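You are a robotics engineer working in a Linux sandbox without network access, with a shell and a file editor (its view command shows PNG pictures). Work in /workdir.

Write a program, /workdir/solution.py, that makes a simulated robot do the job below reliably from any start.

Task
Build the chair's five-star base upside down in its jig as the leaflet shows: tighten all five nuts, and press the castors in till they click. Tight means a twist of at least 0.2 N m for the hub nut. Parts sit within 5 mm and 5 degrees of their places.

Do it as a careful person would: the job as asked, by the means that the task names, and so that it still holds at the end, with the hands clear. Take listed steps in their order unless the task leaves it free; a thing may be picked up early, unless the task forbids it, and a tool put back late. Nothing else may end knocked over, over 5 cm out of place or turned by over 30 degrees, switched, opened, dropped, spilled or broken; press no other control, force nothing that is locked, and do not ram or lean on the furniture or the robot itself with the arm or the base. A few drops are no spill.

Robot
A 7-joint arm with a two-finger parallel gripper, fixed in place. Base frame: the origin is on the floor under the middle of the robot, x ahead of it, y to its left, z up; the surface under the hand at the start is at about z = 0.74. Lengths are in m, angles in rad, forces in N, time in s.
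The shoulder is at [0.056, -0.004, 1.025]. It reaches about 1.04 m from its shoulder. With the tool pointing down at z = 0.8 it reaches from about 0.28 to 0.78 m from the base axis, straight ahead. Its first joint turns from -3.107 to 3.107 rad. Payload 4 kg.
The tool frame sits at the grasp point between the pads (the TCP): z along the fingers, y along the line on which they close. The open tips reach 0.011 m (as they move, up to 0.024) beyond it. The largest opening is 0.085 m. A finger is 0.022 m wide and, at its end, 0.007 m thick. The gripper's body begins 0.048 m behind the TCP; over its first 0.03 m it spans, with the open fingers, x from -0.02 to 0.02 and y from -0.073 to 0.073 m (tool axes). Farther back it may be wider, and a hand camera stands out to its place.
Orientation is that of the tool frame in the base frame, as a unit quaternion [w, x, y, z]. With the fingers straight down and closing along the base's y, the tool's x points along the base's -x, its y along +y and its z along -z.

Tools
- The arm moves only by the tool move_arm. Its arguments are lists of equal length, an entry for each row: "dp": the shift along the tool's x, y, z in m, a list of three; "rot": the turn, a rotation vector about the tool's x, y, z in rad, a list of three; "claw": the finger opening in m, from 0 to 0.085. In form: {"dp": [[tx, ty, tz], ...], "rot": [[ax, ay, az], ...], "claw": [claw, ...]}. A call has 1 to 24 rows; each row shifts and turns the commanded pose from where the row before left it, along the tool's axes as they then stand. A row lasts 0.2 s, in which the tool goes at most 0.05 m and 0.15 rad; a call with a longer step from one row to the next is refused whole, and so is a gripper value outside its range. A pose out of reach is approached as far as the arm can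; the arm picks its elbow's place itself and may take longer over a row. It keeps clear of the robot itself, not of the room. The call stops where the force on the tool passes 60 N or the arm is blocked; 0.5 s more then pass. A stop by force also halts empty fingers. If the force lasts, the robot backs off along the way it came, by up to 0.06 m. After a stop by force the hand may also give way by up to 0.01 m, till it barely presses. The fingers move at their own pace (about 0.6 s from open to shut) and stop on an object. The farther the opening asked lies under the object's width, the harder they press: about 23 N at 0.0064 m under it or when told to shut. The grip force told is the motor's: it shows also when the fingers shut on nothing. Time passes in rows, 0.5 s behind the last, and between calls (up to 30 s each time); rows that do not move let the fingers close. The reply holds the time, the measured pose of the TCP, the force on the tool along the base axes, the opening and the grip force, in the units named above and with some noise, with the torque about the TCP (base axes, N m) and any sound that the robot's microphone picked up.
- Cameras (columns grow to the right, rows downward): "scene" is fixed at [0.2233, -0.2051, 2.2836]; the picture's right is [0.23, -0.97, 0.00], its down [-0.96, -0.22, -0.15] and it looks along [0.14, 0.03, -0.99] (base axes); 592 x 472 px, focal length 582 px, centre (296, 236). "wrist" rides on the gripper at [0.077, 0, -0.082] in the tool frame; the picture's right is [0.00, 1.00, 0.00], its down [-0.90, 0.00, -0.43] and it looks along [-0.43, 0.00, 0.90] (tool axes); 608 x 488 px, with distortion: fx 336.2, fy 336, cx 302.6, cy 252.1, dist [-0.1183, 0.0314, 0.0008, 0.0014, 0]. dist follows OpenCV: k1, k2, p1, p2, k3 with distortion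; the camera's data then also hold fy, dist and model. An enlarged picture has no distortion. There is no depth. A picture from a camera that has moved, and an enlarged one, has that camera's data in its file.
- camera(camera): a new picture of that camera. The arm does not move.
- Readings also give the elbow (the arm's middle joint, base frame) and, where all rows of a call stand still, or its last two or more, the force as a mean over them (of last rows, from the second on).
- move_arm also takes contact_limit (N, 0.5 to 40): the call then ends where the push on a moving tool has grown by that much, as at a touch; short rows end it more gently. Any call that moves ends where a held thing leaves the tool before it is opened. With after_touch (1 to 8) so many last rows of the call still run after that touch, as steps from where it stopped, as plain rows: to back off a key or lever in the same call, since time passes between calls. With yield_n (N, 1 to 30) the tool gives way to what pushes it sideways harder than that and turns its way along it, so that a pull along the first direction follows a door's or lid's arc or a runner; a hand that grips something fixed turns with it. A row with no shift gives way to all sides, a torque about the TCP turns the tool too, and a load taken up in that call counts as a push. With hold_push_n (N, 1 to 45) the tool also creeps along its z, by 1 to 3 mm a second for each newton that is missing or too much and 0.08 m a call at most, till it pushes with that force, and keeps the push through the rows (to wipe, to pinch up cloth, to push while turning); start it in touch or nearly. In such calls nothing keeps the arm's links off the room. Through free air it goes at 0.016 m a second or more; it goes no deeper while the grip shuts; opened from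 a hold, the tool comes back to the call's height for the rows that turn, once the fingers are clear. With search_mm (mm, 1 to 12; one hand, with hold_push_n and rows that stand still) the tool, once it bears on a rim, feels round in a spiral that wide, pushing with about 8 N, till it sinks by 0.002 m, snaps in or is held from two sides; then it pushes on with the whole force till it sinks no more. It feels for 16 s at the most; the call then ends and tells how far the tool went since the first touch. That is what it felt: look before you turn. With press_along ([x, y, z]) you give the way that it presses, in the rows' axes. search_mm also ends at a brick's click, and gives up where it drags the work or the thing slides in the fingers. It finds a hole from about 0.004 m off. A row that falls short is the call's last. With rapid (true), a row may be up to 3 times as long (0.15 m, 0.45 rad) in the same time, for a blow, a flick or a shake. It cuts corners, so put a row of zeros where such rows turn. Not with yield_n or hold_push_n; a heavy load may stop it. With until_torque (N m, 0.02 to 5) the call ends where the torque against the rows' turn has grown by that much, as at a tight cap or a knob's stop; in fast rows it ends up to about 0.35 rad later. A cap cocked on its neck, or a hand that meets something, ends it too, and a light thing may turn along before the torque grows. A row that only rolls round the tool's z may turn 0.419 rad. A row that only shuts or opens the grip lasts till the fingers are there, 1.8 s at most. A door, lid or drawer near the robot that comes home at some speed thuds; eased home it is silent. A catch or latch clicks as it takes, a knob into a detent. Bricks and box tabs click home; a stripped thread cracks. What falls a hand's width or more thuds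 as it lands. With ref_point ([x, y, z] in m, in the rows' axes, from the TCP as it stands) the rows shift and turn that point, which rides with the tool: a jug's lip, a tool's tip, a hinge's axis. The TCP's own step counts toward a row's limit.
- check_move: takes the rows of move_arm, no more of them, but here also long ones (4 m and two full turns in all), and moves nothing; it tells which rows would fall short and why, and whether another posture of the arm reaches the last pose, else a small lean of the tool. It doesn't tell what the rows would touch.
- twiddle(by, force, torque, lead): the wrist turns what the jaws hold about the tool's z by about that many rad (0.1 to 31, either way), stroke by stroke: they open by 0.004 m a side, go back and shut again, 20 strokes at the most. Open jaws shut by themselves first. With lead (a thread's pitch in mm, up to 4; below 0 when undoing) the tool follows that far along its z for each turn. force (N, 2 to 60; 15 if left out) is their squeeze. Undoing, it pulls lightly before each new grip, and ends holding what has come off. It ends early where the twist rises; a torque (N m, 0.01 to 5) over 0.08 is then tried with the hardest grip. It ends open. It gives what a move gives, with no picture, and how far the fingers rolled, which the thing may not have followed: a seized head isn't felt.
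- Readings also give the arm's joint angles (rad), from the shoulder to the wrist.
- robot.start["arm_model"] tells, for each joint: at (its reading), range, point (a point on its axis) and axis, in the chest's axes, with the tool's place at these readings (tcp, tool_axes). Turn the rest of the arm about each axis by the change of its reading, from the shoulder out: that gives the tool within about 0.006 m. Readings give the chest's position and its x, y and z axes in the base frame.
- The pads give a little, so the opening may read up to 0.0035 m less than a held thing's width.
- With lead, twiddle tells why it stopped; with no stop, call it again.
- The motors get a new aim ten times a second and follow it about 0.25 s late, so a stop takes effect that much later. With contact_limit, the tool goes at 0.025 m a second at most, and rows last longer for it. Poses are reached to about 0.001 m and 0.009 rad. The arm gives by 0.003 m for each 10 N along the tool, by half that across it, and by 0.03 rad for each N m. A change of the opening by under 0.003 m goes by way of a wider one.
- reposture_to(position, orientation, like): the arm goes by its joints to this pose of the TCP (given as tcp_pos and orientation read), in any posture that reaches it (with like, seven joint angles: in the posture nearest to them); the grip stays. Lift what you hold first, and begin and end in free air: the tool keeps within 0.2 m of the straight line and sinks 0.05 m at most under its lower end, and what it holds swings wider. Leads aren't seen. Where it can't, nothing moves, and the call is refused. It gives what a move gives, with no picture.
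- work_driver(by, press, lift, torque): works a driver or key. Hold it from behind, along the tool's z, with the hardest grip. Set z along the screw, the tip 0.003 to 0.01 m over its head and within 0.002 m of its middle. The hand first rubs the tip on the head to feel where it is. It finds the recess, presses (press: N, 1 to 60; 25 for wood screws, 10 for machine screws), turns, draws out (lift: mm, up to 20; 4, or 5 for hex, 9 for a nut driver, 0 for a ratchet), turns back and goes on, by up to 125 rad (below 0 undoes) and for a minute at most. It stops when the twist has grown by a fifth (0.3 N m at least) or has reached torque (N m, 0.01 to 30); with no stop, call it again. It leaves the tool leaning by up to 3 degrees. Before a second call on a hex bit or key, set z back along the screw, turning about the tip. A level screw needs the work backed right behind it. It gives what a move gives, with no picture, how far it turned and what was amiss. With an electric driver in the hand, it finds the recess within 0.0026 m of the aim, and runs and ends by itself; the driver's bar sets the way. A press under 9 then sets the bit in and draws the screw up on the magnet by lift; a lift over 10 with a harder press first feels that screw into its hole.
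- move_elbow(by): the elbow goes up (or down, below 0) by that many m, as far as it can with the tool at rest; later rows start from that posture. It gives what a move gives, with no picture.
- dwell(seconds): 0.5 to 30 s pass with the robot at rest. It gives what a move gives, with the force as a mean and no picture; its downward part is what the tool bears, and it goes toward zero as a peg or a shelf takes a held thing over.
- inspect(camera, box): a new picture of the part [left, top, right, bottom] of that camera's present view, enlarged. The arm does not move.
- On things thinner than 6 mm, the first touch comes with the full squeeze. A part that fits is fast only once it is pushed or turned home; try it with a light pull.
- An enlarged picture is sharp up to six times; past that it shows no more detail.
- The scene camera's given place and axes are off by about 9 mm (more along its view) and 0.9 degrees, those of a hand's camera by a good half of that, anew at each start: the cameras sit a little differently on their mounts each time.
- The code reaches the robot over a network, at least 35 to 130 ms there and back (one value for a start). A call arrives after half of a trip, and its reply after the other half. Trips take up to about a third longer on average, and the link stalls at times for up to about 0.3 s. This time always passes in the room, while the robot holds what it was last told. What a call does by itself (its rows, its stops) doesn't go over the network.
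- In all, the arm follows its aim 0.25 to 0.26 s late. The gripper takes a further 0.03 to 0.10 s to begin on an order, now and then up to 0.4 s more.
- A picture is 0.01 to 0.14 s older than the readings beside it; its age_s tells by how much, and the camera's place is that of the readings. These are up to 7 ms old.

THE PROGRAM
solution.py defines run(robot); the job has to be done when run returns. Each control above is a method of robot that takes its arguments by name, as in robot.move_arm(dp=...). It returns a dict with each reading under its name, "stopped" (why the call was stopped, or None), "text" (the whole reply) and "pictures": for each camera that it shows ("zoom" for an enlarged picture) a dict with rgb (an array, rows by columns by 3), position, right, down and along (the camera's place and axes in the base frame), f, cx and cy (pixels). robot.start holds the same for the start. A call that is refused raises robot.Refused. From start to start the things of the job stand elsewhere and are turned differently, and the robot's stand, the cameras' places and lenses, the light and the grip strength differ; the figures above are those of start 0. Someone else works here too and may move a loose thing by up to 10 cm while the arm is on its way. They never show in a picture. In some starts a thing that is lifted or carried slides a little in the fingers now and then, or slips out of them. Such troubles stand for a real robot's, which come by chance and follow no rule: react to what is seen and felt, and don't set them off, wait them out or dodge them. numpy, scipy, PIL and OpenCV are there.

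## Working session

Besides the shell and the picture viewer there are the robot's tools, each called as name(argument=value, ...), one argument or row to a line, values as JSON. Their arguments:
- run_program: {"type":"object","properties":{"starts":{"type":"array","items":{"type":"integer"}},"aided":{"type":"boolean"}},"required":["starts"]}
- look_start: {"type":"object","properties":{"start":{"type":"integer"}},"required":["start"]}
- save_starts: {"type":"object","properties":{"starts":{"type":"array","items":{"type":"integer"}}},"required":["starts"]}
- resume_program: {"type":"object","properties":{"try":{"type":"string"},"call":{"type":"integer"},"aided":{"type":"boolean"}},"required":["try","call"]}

Start 0 reads:
t: 0.0
tcp_pos: [0.3372, -0.3124, 1.0574]
orientation: [0.0, 0.0, 1.0, 0.0]
force: [0.2, 0.2, -0.3]
wrist_torque: [0.01, -0.01, -0.01]
width: 0.0851
grip_force: 0.1
joint angles: [-0.848, 0.265, 0.0, 1.511, 0.0, 1.365, -2.293]
elbow: [0.1299, -0.0864, 1.431]
chest position: [-0.0, 0.0001, 1.0247]
chest axes: [[1.0, 0.0, 0.0], [0.0, 1.0, 0.0], [0.0, 0.0, 1.0]]
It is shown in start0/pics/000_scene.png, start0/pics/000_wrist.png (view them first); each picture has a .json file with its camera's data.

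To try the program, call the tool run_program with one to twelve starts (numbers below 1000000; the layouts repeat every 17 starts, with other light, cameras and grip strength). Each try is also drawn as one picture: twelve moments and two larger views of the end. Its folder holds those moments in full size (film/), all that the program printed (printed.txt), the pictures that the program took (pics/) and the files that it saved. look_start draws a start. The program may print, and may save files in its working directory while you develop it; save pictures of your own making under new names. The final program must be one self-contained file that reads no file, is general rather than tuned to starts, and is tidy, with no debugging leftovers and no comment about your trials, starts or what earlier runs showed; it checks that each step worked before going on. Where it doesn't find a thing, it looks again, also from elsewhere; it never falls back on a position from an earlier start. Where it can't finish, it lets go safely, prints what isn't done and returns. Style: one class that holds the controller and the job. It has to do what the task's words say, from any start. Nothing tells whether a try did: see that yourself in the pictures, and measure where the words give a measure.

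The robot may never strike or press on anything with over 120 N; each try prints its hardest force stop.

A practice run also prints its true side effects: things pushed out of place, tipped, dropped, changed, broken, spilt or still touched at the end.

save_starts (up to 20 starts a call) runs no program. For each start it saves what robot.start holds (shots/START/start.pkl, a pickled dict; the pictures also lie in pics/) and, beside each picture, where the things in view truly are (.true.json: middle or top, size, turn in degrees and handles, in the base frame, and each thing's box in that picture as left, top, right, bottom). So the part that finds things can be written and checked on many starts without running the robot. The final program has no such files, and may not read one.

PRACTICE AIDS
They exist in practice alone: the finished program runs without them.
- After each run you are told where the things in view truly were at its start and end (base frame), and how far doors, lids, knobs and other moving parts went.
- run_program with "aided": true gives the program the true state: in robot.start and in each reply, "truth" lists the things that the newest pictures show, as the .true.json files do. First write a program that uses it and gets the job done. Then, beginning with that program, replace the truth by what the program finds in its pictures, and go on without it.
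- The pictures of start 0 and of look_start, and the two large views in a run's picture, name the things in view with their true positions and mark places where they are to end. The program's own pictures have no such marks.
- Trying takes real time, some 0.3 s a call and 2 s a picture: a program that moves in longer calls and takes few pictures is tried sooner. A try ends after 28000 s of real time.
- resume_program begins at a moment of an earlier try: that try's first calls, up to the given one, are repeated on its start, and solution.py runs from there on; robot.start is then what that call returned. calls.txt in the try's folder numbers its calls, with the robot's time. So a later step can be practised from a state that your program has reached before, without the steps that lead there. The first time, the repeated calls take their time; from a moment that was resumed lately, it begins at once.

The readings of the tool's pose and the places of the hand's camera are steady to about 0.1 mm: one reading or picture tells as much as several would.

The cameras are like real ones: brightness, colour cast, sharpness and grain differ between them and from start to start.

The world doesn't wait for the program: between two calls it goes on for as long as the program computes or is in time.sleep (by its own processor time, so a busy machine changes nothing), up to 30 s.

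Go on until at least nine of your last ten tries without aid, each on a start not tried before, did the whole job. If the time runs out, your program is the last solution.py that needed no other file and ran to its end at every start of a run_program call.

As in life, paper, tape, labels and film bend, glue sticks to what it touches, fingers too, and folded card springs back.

```bash
cd /workdir; ls -laR . | head -50; cat start0/pics/*.json; nproc; free -g
```

```text
.:
total 16
drwxr-xr-x  4 agent agent 4096 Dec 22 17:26 .
drwxr-xr-x 22 root  root  4096 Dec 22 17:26 ..
drwxr-xr-x  2 agent agent 4096 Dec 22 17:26 pics
drwxr-xr-x  3 agent agent 4096 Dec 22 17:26 start0

./pics:
total 8
drwxr-xr-x 2 agent agent 4096 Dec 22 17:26 .
drwxr-xr-x 4 agent agent 4096 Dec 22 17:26 ..

./start0:
total 12
drwxr-xr-x 3 agent agent 4096 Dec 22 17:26 .
drwxr-xr-x 4 agent agent 4096 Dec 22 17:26 ..
drwxr-xr-x 2 agent agent 4096 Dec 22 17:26 pics

./start0/pics:
total 800
drwxr-xr-x 2 agent agent   4096 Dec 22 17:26 .
drwxr-xr-x 3 agent agent   4096 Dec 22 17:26 ..
-rw-r--r-- 1 agent agent    197 Jan  1  1970 000_scene.json
-rw-r--r-- 1 agent agent 424009 Jan  1  1970 000_scene.png
-rw-r--r-- 1 agent agent    270 Jan  1  1970 000_wrist.json
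-rw-r--r-- 1 agent agent 375205 Jan  1  1970 000_wrist.png
{"position": [0.2233, -0.2051, 2.2836], "right": [0.2266, -0.974, 0.0], "down": [-0.9634, -0.2241, -0.147], "along": [0.1432, 0.0333, -0.9891], "f": 582.4, "cx": 296.0, "cy": 236.0, "age_s": 0.081}{"position": [0.2612, -0.3125, 1.14], "right": [-0.0022, 1.0, 0.0004], "down": [0.903, 0.0018, 0.4296], "along": [0.4296, 0.0012, -0.903], "f": 336.2, "cx": 302.6, "cy": 252.1, "fy": 336.0, "dist": [-0.1183, 0.0314, 0.0008, 0.0014, 0], "model": "radial", "age_s": 0.086}2
               total        used        free      shared  buff/cache   available
Mem:               3           0           3           0           0           3
Swap:              0           0           0
```

View /workdir/start0/pics/000_scene.png

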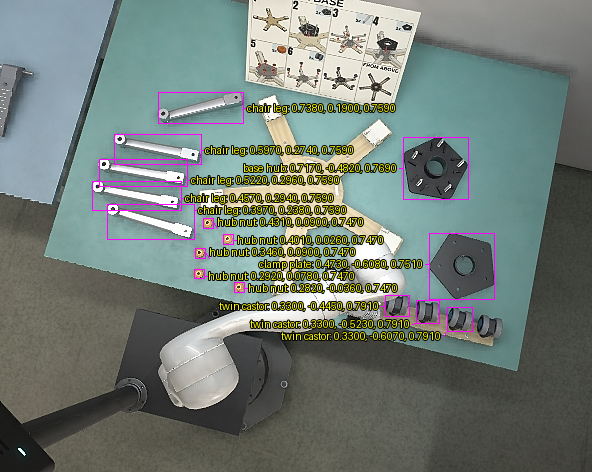

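View /workdir/start0/pics/000_wrist.png

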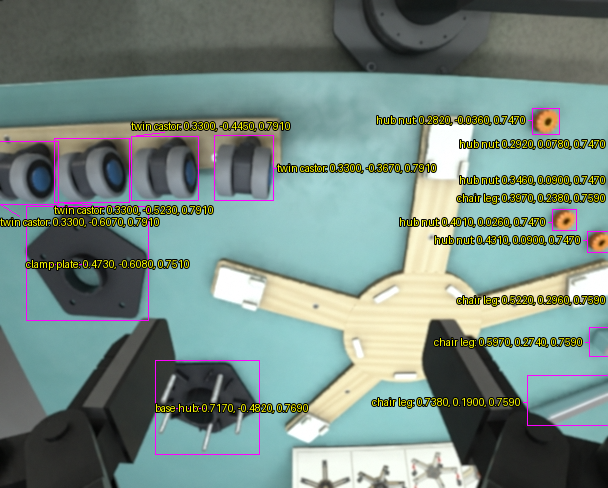

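save_starts(
  starts=[0,1,2,3,4,5,6,7,8,9,10,11,12,13,14,15,16],
)

```text
shots/0: start.pkl, pics/000_scene.true.json, pics/000_wrist.true.json
shots/1: start.pkl, pics/000_scene.true.json, pics/000_wrist.true.json
shots/2: start.pkl, pics/000_scene.true.json, pics/000_wrist.true.json
shots/3: start.pkl, pics/000_scene.true.json, pics/000_wrist.true.json
shots/4: start.pkl, pics/000_scene.true.json, pics/000_wrist.true.json
shots/5: start.pkl, pics/000_scene.true.json, pics/000_wrist.true.json
shots/6: start.pkl, pics/000_scene.true.json, pics/000_wrist.true.json
shots/7: start.pkl, pics/000_scene.true.json, pics/000_wrist.true.json
shots/8: start.pkl, pics/000_scene.true.json, pics/000_wrist.true.json
shots/9: start.pkl, pics/000_scene.true.json, pics/000_wrist.true.json
shots/10: start.pkl, pics/000_scene.true.json, pics/000_wrist.true.json
shots/11: start.pkl, pics/000_scene.true.json, pics/000_wrist.true.json
shots/12: start.pkl, pics/000_scene.true.json, pics/000_wrist.true.json
shots/13: start.pkl, pics/000_scene.true.json, pics/000_wrist.true.json
shots/14: start.pkl, pics/000_scene.true.json, pics/000_wrist.true.json
shots/15: start.pkl, pics/000_scene.true.json, pics/000_wrist.true.json
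shots/16: start.pkl, pics/000_scene.true.json, pics/000_wrist.true.json
```

```bash
cd /workdir; cat > solution.py <<'EOF'
import pickle
def run(robot):
    print({k:v for k,v in robot.start.items() if k!='pictures'})
    r=robot.inspect(camera='scene', box=[240,0,430,110])
    print(r['text'])
    r=robot.inspect(camera='scene', box=[240,0,340,100])
    r=robot.inspect(camera='scene', box=[330,0,430,100])
    r=robot.inspect(camera='scene', box=[390,120,490,220])
    r=robot.inspect(camera='scene', box=[90,130,210,250])
    r=robot.inspect(camera='scene', box=[190,80,420,300])
    r=robot.inspect(camera='wrist', box=[140,340,280,470])
    r=robot.inspect(camera='wrist', box=[140,110,300,230])
    r=robot.inspect(camera='wrist', box=[200,230,340,340])
    r=robot.inspect(camera='wrist', box=[330,240,500,400])
    print({k:v for k,v in r.items() if k!='pictures'})
    print({k:v for k,v in r['pictures']['zoom'].items() if k!='rgb'})
EOF
python3 -V; pip list 2>/dev/null
```

```text
Python 3.13.15
```

run_program(
  starts=[0],
  aided=true,
)

```text
start 0: the program ran to its end; ended at 2 s after 10 calls; force stops 0; side effects: none; picture: runs/002_start0/film.png
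truly, at the start (base frame, m): base hub middle [0.717, -0.482, 0.769], turned -51.0 degrees; clamp plate middle [0.473, -0.608, 0.751], turned -92.0 degrees; chair leg middle [0.397, 0.238, 0.759], turned 87.0 degrees; chair leg middle [0.457, 0.294, 0.759], turned 92.0 degrees; chair leg middle [0.522, 0.296, 0.759], turned 93.0 degrees; chair leg middle [0.597, 0.274, 0.759], turned 92.0 degrees; chair leg middle [0.738, 0.19, 0.759], turned 117.0 degrees; hub nut middle [0.282, -0.036, 0.747], turned -74.0 degrees; twin castor middle [0.33, -0.367, 0.791], turned -5.0 degrees; hub nut middle [0.431, 0.09, 0.747], turned -83.0 degrees; twin castor middle [0.33, -0.445, 0.791], turned 0.0 degrees; hub nut middle [0.292, 0.078, 0.747], turned -107.0 degrees; twin castor middle [0.33, -0.523, 0.791], turned 5.0 degrees; hub nut middle [0.401, 0.026, 0.747], turned -83.0 degrees; twin castor middle [0.33, -0.607, 0.791], turned -5.0 degrees; hub nut middle [0.346, 0.09, 0.747], turned -101.0 degrees
truly, at the end (base frame, m): base hub middle [0.717, -0.482, 0.769], turned -51.0 degrees; clamp plate middle [0.473, -0.608, 0.751], turned -92.0 degrees; chair leg middle [0.397, 0.238, 0.759], turned 87.0 degrees; chair leg middle [0.457, 0.294, 0.759], turned 92.0 degrees; chair leg middle [0.522, 0.296, 0.759], turned 93.0 degrees; chair leg middle [0.597, 0.274, 0.759], turned 92.0 degrees; chair leg middle [0.738, 0.19, 0.759], turned 117.0 degrees; hub nut middle [0.282, -0.036, 0.747], turned -74.0 degrees; twin castor middle [0.33, -0.367, 0.791], turned -5.0 degrees; hub nut middle [0.431, 0.09, 0.747], turned -83.0 degrees; twin castor middle [0.33, -0.445, 0.791], turned 0.0 degrees; hub nut middle [0.292, 0.078, 0.747], turned -107.0 degrees; twin castor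 middle [0.33, -0.523, 0.791], turned 5.0 degrees; hub nut middle [0.401, 0.026, 0.747], turned -83.0 degrees; twin castor middle [0.33, -0.607, 0.791], turned -5.0 degrees; hub nut middle [0.346, 0.09, 0.747], turned -101.0 degrees
own': '', 'truth': [{'name': 'base hub', 'centre': [0.717, -0.482, 0.769], 'size': [0.176, 0.17, 0.059], 'yaw': -51.0, 'tilt': 0, 'foot_top_z': [0.74, 0.799]}, {'name': 'clamp plate', 'centre': [0.473, -0.608, 0.751], 'size': [0.176, 0.17, 0.022], 'yaw': -92.0, 'tilt': 0, 'foot_top_z': [0.74, 0.762]}, {'name': 'chair leg', 'centre': [0.397, 0.238, 0.759], 'size': [0.234, 0.03, 0.038], 'yaw': 87.0, 'tilt': 0, 'foot_top_z': [0.74, 0.778]}, {'name': 'chair leg', 'centre': [0.457, 0.294, 0.759], 'size': [0.234, 0.03, 0.038], 'yaw': 92.0, 'tilt': 0, 'foot_top_z': [0.74, 0.778]}, {'name': 'chair leg', 'centre': [0.522, 0.296, 0.759], 'size': [0.234, 0.03, 0.038], 'yaw': 93.0, 'tilt': 0, 'foot_top_z': [0.74, 0.778]}, {'name': 'chair leg', 'centre': [0.597, 0.274, 0.759], 'size': [0.234, 0.03, 0.038], 'yaw': 92.0, 'tilt': 0, 'foot_top_z': [0.74, 0.778]}, {'name': 'chair leg', 'centre': [0.738, 0.19, 0.759], 'size': [0.234, 0.03, 0.038], 'yaw': 117.0, 'tilt': 0, 'foot_top_z': [0.74, 0.778]}, {'name': 'hub nut', 'centre': [0.282, -0.036, 0.747], 'size': [0.026, 0.026, 0.014], 'yaw': -74.0, 'tilt': 0, 'foot_top_z': [0.74, 0.754]}, {'name': 'twin castor', 'centre': [0.33, -0.367, 0.791], 'size': [0.054, 0.052, 0.088], 'yaw': -5.0, 'tilt': 3, 'foot_top_z': [0.745, 0.836]}, {'name': 'hub nut', 'centre': [0.431, 0.09, 0.747], 'size': [0.026, 0.026, 0.014], 'yaw': -83.0, 'tilt': 0, 'foot_top_z': [0.74, 0.754]}, {'name': 'twin castor', 'centre': [0.33, -0.445, 0.791], 'size': [0.054, 0.052, 0.088], 'yaw': 0.0, 'tilt': 3, 'foot_top_z': [0.745, 0.836]}, {'name':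 'hub nut', 'centre': [0.292, 0.078, 0.747], 'size': [0.026, 0.026, 0.014], 'yaw': -107.0, 'tilt': 0, 'foot_top_z': [0.74, 0.754]}, {'name': 'twin castor', 'centre': [0.33, -0.523, 0.791], 'size': [0.054, 0.052, 0.088], 'yaw': 5.0, 'tilt': 3, 'foot_top_z': [0.745, 0.836]}, {'name': 'hub nut', 'centre': [0.401, 0.026, 0.747], 'size': [0.026, 0.026, 0.014], 'yaw': -83.0, 'tilt': 0, 'foot_top_z': [0.74, 0.754]}, {'name': 'twin castor', 'centre': [0.33, -0.607, 0.791], 'size': [0.054, 0.052, 0.088], 'yaw': -5.0, 'tilt': 3, 'foot_top_z': [0.745, 0.836]}, {'name': 'hub nut', 'centre': [0.346, 0.09, 0.747], 'size': [0.026, 0.026, 0.014], 'yaw': -101.0, 'tilt': 0, 'foot_top_z': [0.74, 0.754]}]}
{'position': array([ 0.2612, -0.3125,  1.14  ]), 'right': array([-2.2e-03,  1.0e+00,  4.0e-04]), 'down': array([0.903 , 0.0018, 0.4296]), 'along': array([ 0.4296,  0.0013, -0.903 ]), 'f': 964.4, 'cx': -35.5, 'cy': 36.3, 'age_s': 0.07}
```

```bash
cd /workdir; ls -R runs shots/0 pics | head -80; head -c 5000 runs/002_start0/printed.txt; cat runs/002_start0/calls.txt; cat shots/0/pics/000_scene.true.json; python3 -c "
import cv2,scipy,numpy,PIL;print(cv2.__version__,scipy.__version__,numpy.__version__,PIL.__version__)"
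```

```text
pics:

runs:
002_start0

runs/002_start0:
calls.txt
film
film.png
pics
printed.txt
solution.py

runs/002_start0/film:
00_0s.png
01_0s.png
02_0s.png
03_0s.png
04_0s.png
05_0s.png
06_2s.png
07_2s.png
08_2s.png
09_2s.png
10_2s.png
11_2s.png

runs/002_start0/pics:
000_scene.json
000_scene.png
000_wrist.json
000_wrist.png
001_zoom.json
001_zoom.png
002_zoom.json
002_zoom.png
003_zoom.json
003_zoom.png
004_zoom.json
004_zoom.png
005_zoom.json
005_zoom.png
006_zoom.json
006_zoom.png
007_zoom.json
007_zoom.png
008_zoom.json
008_zoom.png
009_zoom.json
009_zoom.png
010_zoom.json
010_zoom.png

shots/0:
pics
start.pkl

shots/0/pics:
000_scene.json
000_scene.png
000_scene.true.json
000_wrist.json
000_wrist.png
000_wrist.true.json
{'stopped': None, 'text': 't: 0.0\ntcp_pos: [0.3372, -0.3124, 1.0574]\norientation: [0.0, 0.0, 1.0, 0.0]\nforce: [0.2, 0.2, -0.3]\nwrist_torque: [0.01, -0.01, -0.01]\nwidth: 0.0851\ngrip_force: 0.1\njoint angles: [-0.848, 0.265, 0.0, 1.511, 0.0, 1.365, -2.293]\nelbow: [0.1299, -0.0864, 1.431]\nchest position: [-0.0, 0.0001, 1.0247]\nchest axes: [[1.0, 0.0, 0.0], [0.0, 1.0, 0.0], [0.0, 0.0, 1.0]]', 't': 0.0, 'tcp_pos': [0.3372, -0.3124, 1.0574], 'orientation': [0.0, 0.0, 1.0, 0.0], 'force': [0.2, 0.2, -0.3], 'wrist_torque': [0.01, -0.01, -0.01], 'width': 0.0851, 'grip_force': 0.1, 'joint angles': [-0.848, 0.265, 0.0, 1.511, 0.0, 1.365, -2.293], 'elbow': [0.1299, -0.0864, 1.431], 'chest position': [-0.0, 0.0001, 1.0247], 'chest axes': [[1.0, 0.0, 0.0], [0.0, 1.0, 0.0], [0.0, 0.0, 1.0]], 'truth': [{'name': 'base hub', 'centre': [0.717, -0.482, 0.769], 'size': [0.176, 0.17, 0.059], 'yaw': -51.0, 'tilt': 0, 'foot_top_z': [0.74, 0.799]}, {'name': 'clamp plate', 'centre': [0.473, -0.608, 0.751], 'size': [0.176, 0.17, 0.022], 'yaw': -92.0, 'tilt': 0, 'foot_top_z':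 [0.74, 0.762]}, {'name': 'chair leg', 'centre': [0.397, 0.238, 0.759], 'size': [0.234, 0.03, 0.038], 'yaw': 87.0, 'tilt': 0, 'foot_top_z': [0.74, 0.778]}, {'name': 'chair leg', 'centre': [0.457, 0.294, 0.759], 'size': [0.234, 0.03, 0.038], 'yaw': 92.0, 'tilt': 0, 'foot_top_z': [0.74, 0.778]}, {'name': 'chair leg', 'centre': [0.522, 0.296, 0.759], 'size': [0.234, 0.03, 0.038], 'yaw': 93.0, 'tilt': 0, 'foot_top_z': [0.74, 0.778]}, {'name': 'chair leg', 'centre': [0.597, 0.274, 0.759], 'size': [0.234, 0.03, 0.038], 'yaw': 92.0, 'tilt': 0, 'foot_top_z': [0.74, 0.778]}, {'name': 'chair leg', 'centre': [0.738, 0.19, 0.759], 'size': [0.234, 0.03, 0.038], 'yaw': 117.0, 'tilt': 0, 'foot_top_z': [0.74, 0.778]}, {'name': 'hub nut', 'centre': [0.282, -0.036, 0.747], 'size': [0.026, 0.026, 0.014], 'yaw': -74.0, 'tilt': 0, 'foot_top_z': [0.74, 0.754]}, {'name': 'twin castor', 'centre': [0.33, -0.367, 0.791], 'size': [0.054, 0.052, 0.088], 'yaw': -5.0, 'tilt': 3, 'foot_top_z': [0.745, 0.836]}, {'name': 'hub nut', 'centre': [0.431, 0.09, 0.747], 'size': [0.026, 0.026, 0.014], 'yaw': -83.0, 'tilt': 0, 'foot_top_z': [0.74, 0.754]}, {'name': 'twin castor', 'centre': [0.33, -0.445, 0.791], 'size': [0.054, 0.052, 0.088], 'yaw': 0.0, 'tilt': 3, 'foot_top_z': [0.745, 0.836]}, {'name': 'hub nut', 'centre': [0.292, 0.078, 0.747], 'size': [0.026, 0.026, 0.014], 'yaw': -107.0, 'tilt': 0, 'foot_top_z': [0.74, 0.754]}, {'name': 'twin castor', 'centre': [0.33, -0.523, 0.791], 'size': [0.054, 0.052, 0.088], 'yaw': 5.0, 'tilt': 3, 'foot_top_z': [0.745, 0.836]}, {'name': 'hub nut', 'centre': [0.401, 0.026, 0.747], 'size': [0.026, 0.026, 0.014], 'yaw': -83.0, 'tilt': 0, 'foot_top_z': [0.74, 0.754]}, {'name': 'twin castor', 'centre': [0.33, -0.607, 0.791], 'size': [0.054, 0.052, 0.088], 'yaw': -5.0, 'tilt':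 3, 'foot_top_z': [0.745, 0.836]}, {'name': 'hub nut', 'centre': [0.346, 0.09, 0.747], 'size': [0.026, 0.026, 0.014], 'yaw': -101.0, 'tilt': 0, 'foot_top_z': [0.74, 0.754]}], 'arm_model': {'at': [-0.84823, 0.26442, 0.00052, 1.51146, -0.00017, 1.36555, -2.29284], 'range': [[-3.05433, 3.05433], [-2.19911, 2.19911], [-3.05433, 3.05433], [0.03491, 2.53073], [-3.05433, 3.05433], [-2.04204, 2.04204], [-3.05433, 3.05433]], 'point': [[0.06, 0.0, -0.1284], [0.056, -0.0036, 0.0], [0.0876, -0.049, 0.2031], [0.1287, -0.086, 0.4061], [0.2684, -0.235, 0.3637], [0.337, -0.3127, 0.3421], [0.3372, -0.3126, 0.1747]], 'axis': [[0.0, 0.0, 1.0], [0.7501, 0.6613, 0.0], [-0.1729, 0.1961, -0.9652], [0.7504, 0.6609, -0.0001], [-0.6471, 0.7347, 0.2036], [0.7505, 0.6609, 0.0001], [-0.0001, 0.0001, 1.0]], 'slides': [False, False, False, False, False, False, False], 'tcp': [0.3372, -0.3126, 0.0326], 'tool_axes': [[-1.0, 0.0, -0.0001], [0.0, 1.0, -0.0001], [0.0001, -0.0001, -1.0]]}}
3.12 times; it has an f, cx and cy of its own
{'stopped': None, 'text': '2.87 times; it has an f, cx and cy of its own', '2.87 times; it has an f, cx and cy of its own': '', 'truth': [{'name': 'base hub', 'centre': [0.717, -0.482, 0.769], 'size': [0.176, 0.17, 0.059], 'yaw': -51.0, 'tilt': 0, 'foot_top_z': [0.74, 0.799]}, {'name': 'clamp plate', 'centre': [0.473, -0.608, 0.751], 'size': [0.176, 0.17, 0.022], 'yaw': -92.0, 'tilt': 0, 'foot_top_z': [0.74, 0.762]}, {'name': 'chair leg', 'centre': [0.397, 0.238, 0.759], 'size': [0.234, 0.03, 0.038], 'yaw': 87.0, 'tilt': 0, 'foot_top_z': [0.74, 0.778]}, {'name': 'chair leg', 'centre': [0.457, 0.294, 0.759], 'size': [0.234, 0.03, 0.038], 'yaw': 92.0, 'tilt': 0, 'foot_top_z': [0.74, 0.778]}, {'name': 'chair leg', 'centre': [0.522, 0.296, 0.759], 'size': [0.234, 0.03, 0.038], 'yaw':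 93.0, 'tilt': 0, 'foot_top_z': [0.74, 0.778]}, {'name': 'chair leg', 'centre': [0.597, 0.274, 0.759], 'size': [0.234, 0.03, 0.038], 'yaw': 92.0, 'tilt': 0, 'foot_top_z': [0.74, 0.778]}, {'name': 'chair leg', 'centre': [0.738, 0.19, 0.759], 'size': [0.234, 0.03, 0.038], 'yaw': 117.0, 'tilt': 0, 'foot_top_z': [0.74, 0.71 0.1 s inspect
2 0.2 s inspect
3 0.4 s inspect
4 0.5 s inspect
5 0.7 s inspect
6 0.8 s inspect
7 1.0 s inspect
8 1.1 s inspect
9 1.3 s inspect
10 1.5 s inspect
{"time_s": 0.0, "things": [{"name": "base hub", "centre": [0.717, -0.482, 0.769], "size": [0.176, 0.17, 0.059], "yaw": -51.0, "tilt": 0, "foot_top_z": [0.74, 0.799], "box": [403, 137, 468, 199]}, {"name": "clamp plate", "centre": [0.473, -0.608, 0.751], "size": [0.176, 0.17, 0.022], "yaw": -92.0, "tilt": 0, "foot_top_z": [0.74, 0.762], "box": [429, 233, 494, 299]}, {"name": "chair leg", "centre": [0.397, 0.238, 0.759], "size": [0.234, 0.03, 0.038], "yaw": 87.0, "tilt": 0, "foot_top_z": [0.74, 0.778], "box": [107, 204, 194, 239]}, {"name": "chair leg", "centre": [0.457, 0.294, 0.759], "size": [0.234, 0.03, 0.038], "yaw": 92.0, "tilt": 0, "foot_top_z": [0.74, 0.778], "box": [92, 181, 181, 210]}, {"name": "chair leg", "centre": [0.522, 0.296, 0.759], "size": [0.234, 0.03, 0.038], "yaw": 93.0, "tilt": 0, "foot_top_z": [0.74, 0.778], "box": [99, 159, 187, 186]}, {"name": "chair leg", "centre": [0.597, 0.274, 0.759], "size": [0.234, 0.03, 0.038], "yaw": 92.0, "tilt": 0, "foot_top_z": [0.74, 0.778], "box": [114, 134, 201, 164]}, {"name": "chair leg", "centre": [0.738, 0.19, 0.759], "size": [0.234, 0.03, 0.038], "yaw": 117.0, "tilt": 0, "foot_top_z": [0.74, 0.778], "box": [158, 92, 243, 123]}, {"name": "hub nut", "centre": [0.282, -0.036, 0.747], "size": [0.026, 0.026, 0.014], "yaw": -74.0, "tilt": 0, "foot_top_z":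 [0.74, 0.754], "box": [234, 282, 244, 292]}, {"name": "twin castor", "centre": [0.33, -0.367, 0.791], "size": [0.054, 0.052, 0.088], "yaw": -5.0, "tilt": 3, "foot_top_z": [0.745, 0.836]}, {"name": "hub nut", "centre": [0.431, 0.09, 0.747], "size": [0.026, 0.026, 0.014], "yaw": -83.0, "tilt": 0, "foot_top_z": [0.74, 0.754], "box": [203, 218, 213, 228]}, {"name": "twin castor", "centre": [0.33, -0.445, 0.791], "size": [0.054, 0.052, 0.088], "yaw": 0.0, "tilt": 3, "foot_top_z": [0.745, 0.836], "box": [385, 295, 409, 316]}, {"name": "hub nut", "centre": [0.292, 0.078, 0.747], "size": [0.026, 0.026, 0.014], "yaw": -107.0, "tilt": 0, "foot_top_z": [0.74, 0.754], "box": [194, 269, 204, 278]}, {"name": "twin castor", "centre": [0.33, -0.523, 0.791], "size": [0.054, 0.052, 0.088], "yaw": 5.0, "tilt": 3, "foot_top_z": [0.745, 0.836], "box": [416, 300, 439, 323]}, {"name": "hub nut", "centre": [0.401, 0.026, 0.747], "size": [0.026, 0.026, 0.014], "yaw": -83.0, "tilt": 0, "foot_top_z": [0.74, 0.754], "box": [223, 234, 233, 244]}, {"name": "twin castor", "centre": [0.33, -0.607, 0.791], "size": [0.054, 0.052, 0.088], "yaw": -5.0, "tilt": 3, "foot_top_z": [0.745, 0.836], "box": [447, 307, 472, 331]}, {"name": "hub nut", "centre": [0.346, 0.09, 0.747], "size": [0.026, 0.026, 0.014], "yaw": -101.0, "tilt": 0, "foot_top_z": [0.74, 0.754], "box": [195, 248, 205, 258]}]}4.12.0 1.16.1 2.3.5 12.3.0
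```

View /workdir/runs/002_start0/pics/001_zoom.png

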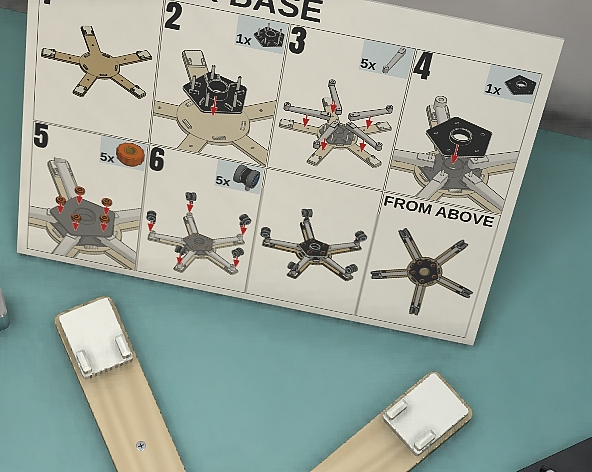

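View /workdir/runs/002_start0/pics/002_zoom.png

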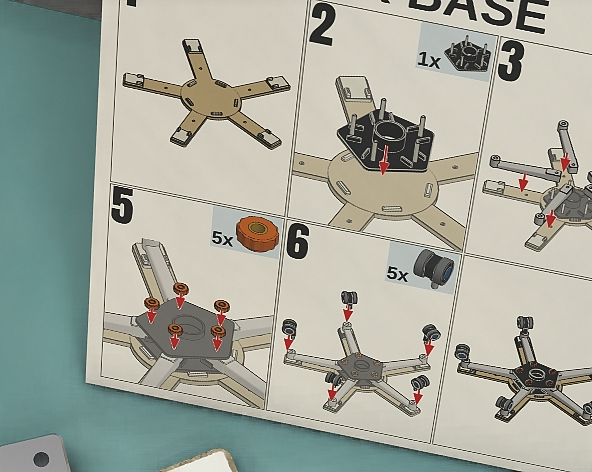

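View /workdir/runs/002_start0/pics/003_zoom.png

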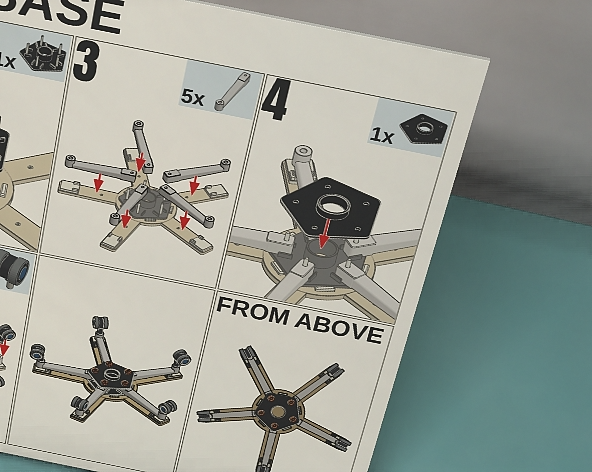

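View /workdir/runs/002_start0/pics/004_zoom.png

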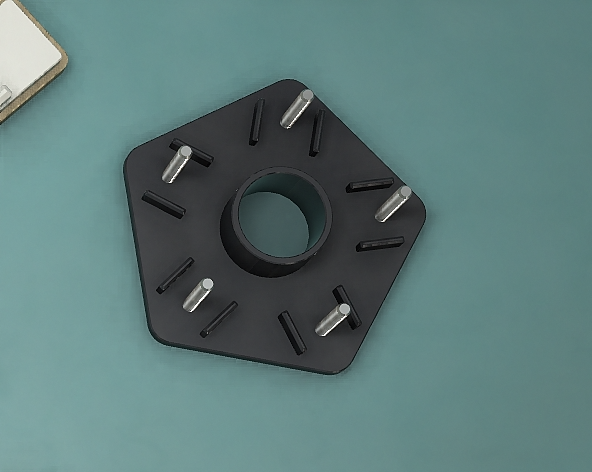

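View /workdir/runs/002_start0/pics/005_zoom.png

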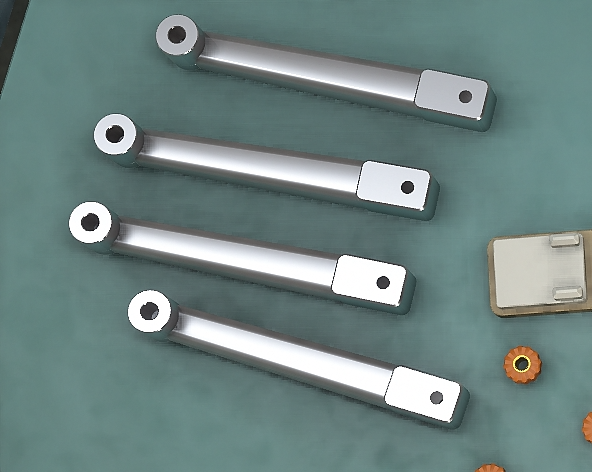

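View /workdir/runs/002_start0/pics/006_zoom.png

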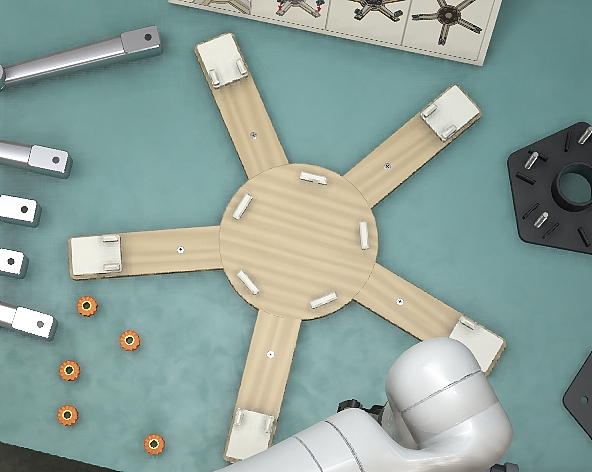

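View /workdir/runs/002_start0/film.png

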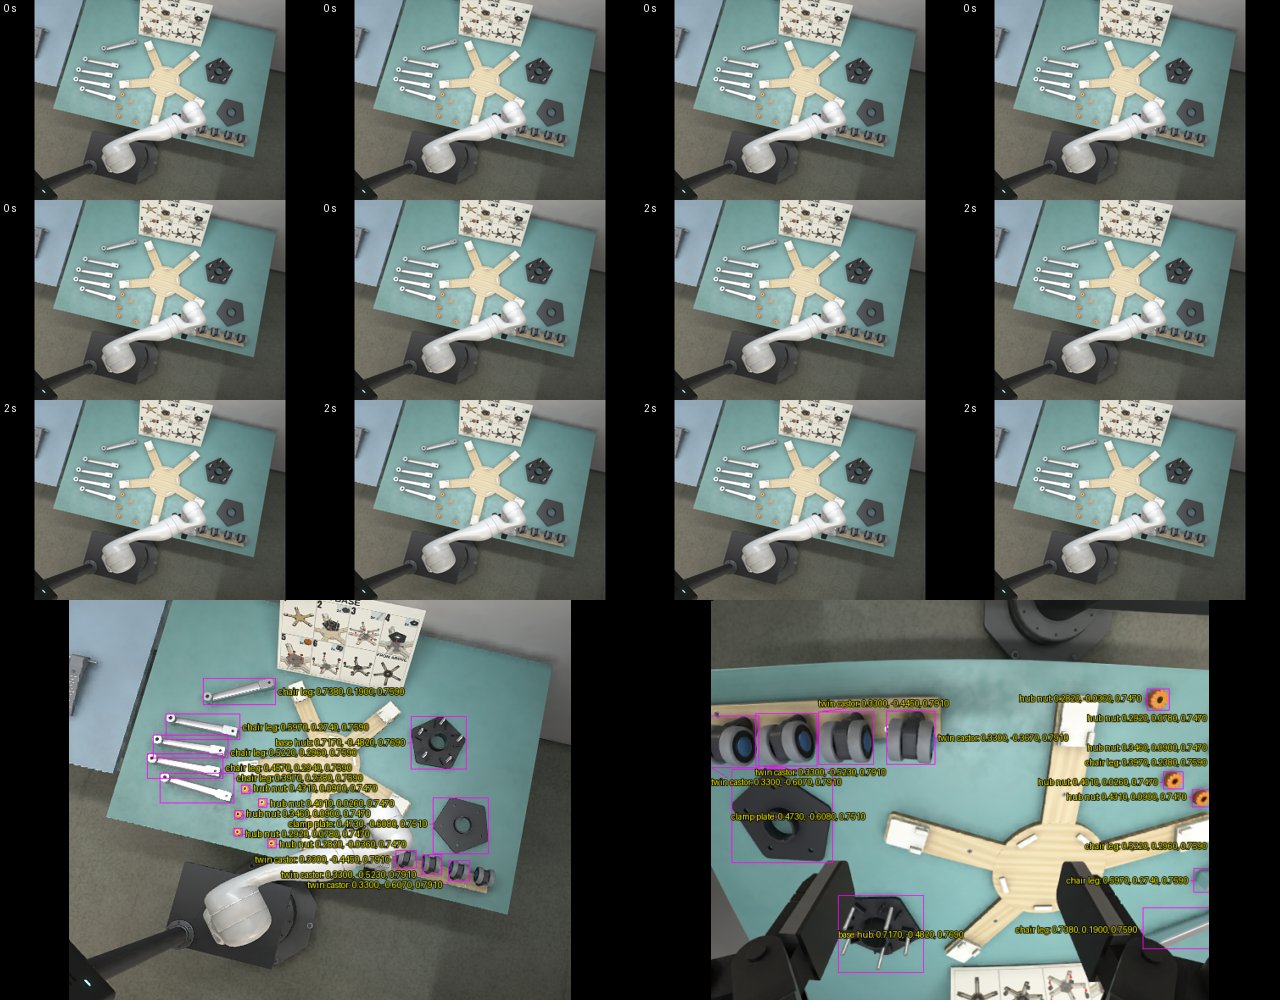

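```bash
cd /workdir; mkdir -p dev; cat > dev/mont.py <<'EOF'
import pickle,cv2,numpy as np,sys
def mont(ims,cols,scale=1):
    ims=[cv2.resize(i,None,fx=scale,fy=scale,interpolation=cv2.INTER_AREA) for i in ims]
    h=max(i.shape[0] for i in ims);w=max(i.shape[1] for i in ims)
    rows=(len(ims)+cols-1)//cols
    out=np.zeros((rows*h,cols*w,3),np.uint8)
    for k,i in enumerate(ims):
        out[(k//cols)*h:(k//cols)*h+i.shape[0],(k%cols)*w:(k%cols)*w+i.shape[1]]=i
    return out
if __name__=='__main__':
    for cam in('scene','wrist'):
        ims=[]
        for s in range(17):
            d=pickle.load(open(f'shots/{s}/start.pkl','rb'))
            im=d['pictures'][cam]['rgb'][:,:,::-1].copy()
            cv2.putText(im,str(s),(5,25),0,1,(0,0,255),2)
            ims.append(im)
            if cam=='scene': print(s,d['tcp_pos'],d['orientation'],d['joint angles'],d['chest position'],d['pictures']['scene']['position'],d['pictures']['scene']['f'],d['pictures']['wrist']['f'],d['pictures']['wrist']['rgb'].shape,d['pictures']['scene']['rgb'].shape)
        cv2.imwrite(f'dev/{cam}_a.png',mont(ims[:9],3,0.9))
        cv2.imwrite(f'dev/{cam}_b.png',mont(ims[9:],3,0.9))
EOF
python3 dev/mont.py
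```

```text
0 [0.3372, -0.3124, 1.0574] [0.0, 0.0, 1.0, 0.0] [-0.848, 0.265, 0.0, 1.511, 0.0, 1.365, -2.293] [-0.0, 0.0001, 1.0247] [ 0.2233 -0.2051  2.2836] 582.4 336.2 (488, 608, 3) (472, 592, 3)
1 [0.5346, -0.0966, 0.988] [0.0, 0.0, 1.0, 0.0] [0.272, 0.532, 0.771, 1.464, -0.377, 1.297, -2.608] [-0.0002, -0.0001, 1.0247] [ 0.0582 -0.179   2.2809] 619.8 336.2 (488, 608, 3) (472, 592, 3)
2 [0.5497, 0.0545, 0.9935] [0.0, 0.0, 1.0, 0.0] [-0.424, 0.663, -0.974, 1.381, 0.545, 1.379, 2.592] [0.0001, -0.0001, 1.0248] [-0.0881 -0.0666  2.2014] 629.6 336.2 (488, 608, 3) (472, 592, 3)
3 [0.2776, -0.3665, 1.0492] [0.0, 0.0, 1.0, 0.0] [-1.04, 0.288, -0.002, 1.504, 0.0, 1.347, -2.103] [-0.0001, -0.0001, 1.0248] [0.348  0.1919 1.935 ] 388.6 336.2 (488, 608, 3) (472, 592, 3)
4 [0.2701, 0.3409, 1.0564] [0.0, 0.0, 1.0, 0.0] [0.997, 0.225, -0.024, 1.567, 0.005, 1.349, 2.121] [0.0, -0.0001, 1.0249] [0.233  0.102  1.9583] 455.6 336.2 (488, 608, 3) (472, 592, 3)
5 [0.5321, -0.1101, 1.018] [0.0, 0.0, 1.0, 0.0] [0.225, 0.503, 0.749, 1.398, -0.342, 1.374, -2.615] [0.0001, -0.0001, 1.0247] [ 0.3184 -0.1722  1.9603] 389.0 336.2 (488, 608, 3) (472, 592, 3)
6 [0.4516, -0.087, 1.0492] [0.0, 0.0, 1.0, 0.0] [0.229, 0.246, 0.583, 1.6, -0.138, 1.337, -2.77] [-0.0002, -0.0002, 1.0249] [ 0.272  -0.0331  2.0171] 502.2 336.2 (488, 608, 3) (472, 592, 3)
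7 [0.539, 0.0684, 1.0081] [0.0, 0.0, 1.0, 0.0] [-0.394, 0.62, -0.951, 1.381, 0.503, 1.393, 2.587] [-0.0001, -0.0, 1.0246] [-0.0321  0.076   2.25  ] 587.3 336.2 (488, 608, 3) (472, 592, 3)
8 [0.4479, 0.1043, 1.0621] [0.0, 0.0, 1.0, 0.0] [-0.506, 0.428, -1.141, 1.524, 0.391, 1.44, 2.491] [-0.0001, -0.0001, 1.0248] [-5.9000e-02  1.5000e-03  2.2359e+00] 602.5 336.2 (488, 608, 3) (472, 592, 3)
9 [0.3994, 0.1366, 1.0107] [0.001, 0.0, 1.0, 0.001] [-0.29, 0.274, -0.843, 1.759, 0.218, 1.204, 2.527] [0.0001, -0.0, 1.0247] [ 0.1272 -0.1451  2.2815] 616.5 336.2 (488, 608, 3) (472, 592, 3)
10 [0.4002, -0.252, 1.0153] [0.0, 0.0, 1.0, 0.0] [-0.379, 0.307, 0.353, 1.606, -0.11, 1.248, -2.389] [0.0, -0.0001, 1.0247] [-0.0315  0.0136  2.2273] 608.2 336.2 (488, 608, 3) (472, 592, 3)
11 [0.5067, -0.1966, 1.0126] [0.0, 0.0, 1.0, 0.0] [0.007, 0.503, 0.691, 1.398, -0.321, 1.354, -2.449] [0.0001, -0.0001, 1.0249] [0.1499 0.0922 2.2923] 604.5 336.2 (488, 608, 3) (472, 592, 3)
12 [0.5174, -0.1659, 1.0212] [0.0, 0.0, 1.0, 0.0] [0.096, 0.503, 0.733, 1.382, -0.333, 1.382, -2.505] [0.0, -0.0001, 1.0248] [ 0.1586 -0.5334  2.2344] 558.1 336.2 (488, 608, 3) (472, 592, 3)
13 [0.4225, 0.1813, 1.0637] [0.0, 0.0, 1.0, 0.0] [0.017, 0.286, -0.593, 1.518, 0.161, 1.388, 2.519] [0.0, 0.0001, 1.0248] [ 0.2094 -0.2084  1.9402] 490.4 336.2 (488, 608, 3) (472, 592, 3)
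14 [0.4742, 0.3257, 1.024] [0.001, 0.0, 1.0, 0.001] [0.581, 0.548, -0.15, 1.192, 0.079, 1.405, 2.419] [-0.0, 0.0001, 1.0248] [ 0.2624 -0.1788  1.9993] 471.7 336.2 (488, 608, 3) (472, 592, 3)
15 [0.4594, 0.0225, 1.0684] [0.0, 0.0, 1.0, 0.0] [-0.794, 0.721, -1.641, 1.51, 0.723, 1.662, 2.351] [0.0, 0.0001, 1.0251] [ 0.1047 -0.0763  2.3091] 607.5 336.2 (488, 608, 3) (472, 592, 3)
16 [0.427, -0.1704, 1.0642] [0.0, 0.0, 1.0, 0.0] [-0.07, 0.237, 0.476, 1.548, -0.11, 1.382, -2.587] [0.0002, 0.0001, 1.0249] [ 0.2313 -0.0232  1.9885] 415.9 336.2 (488, 608, 3) (472, 592, 3)
```

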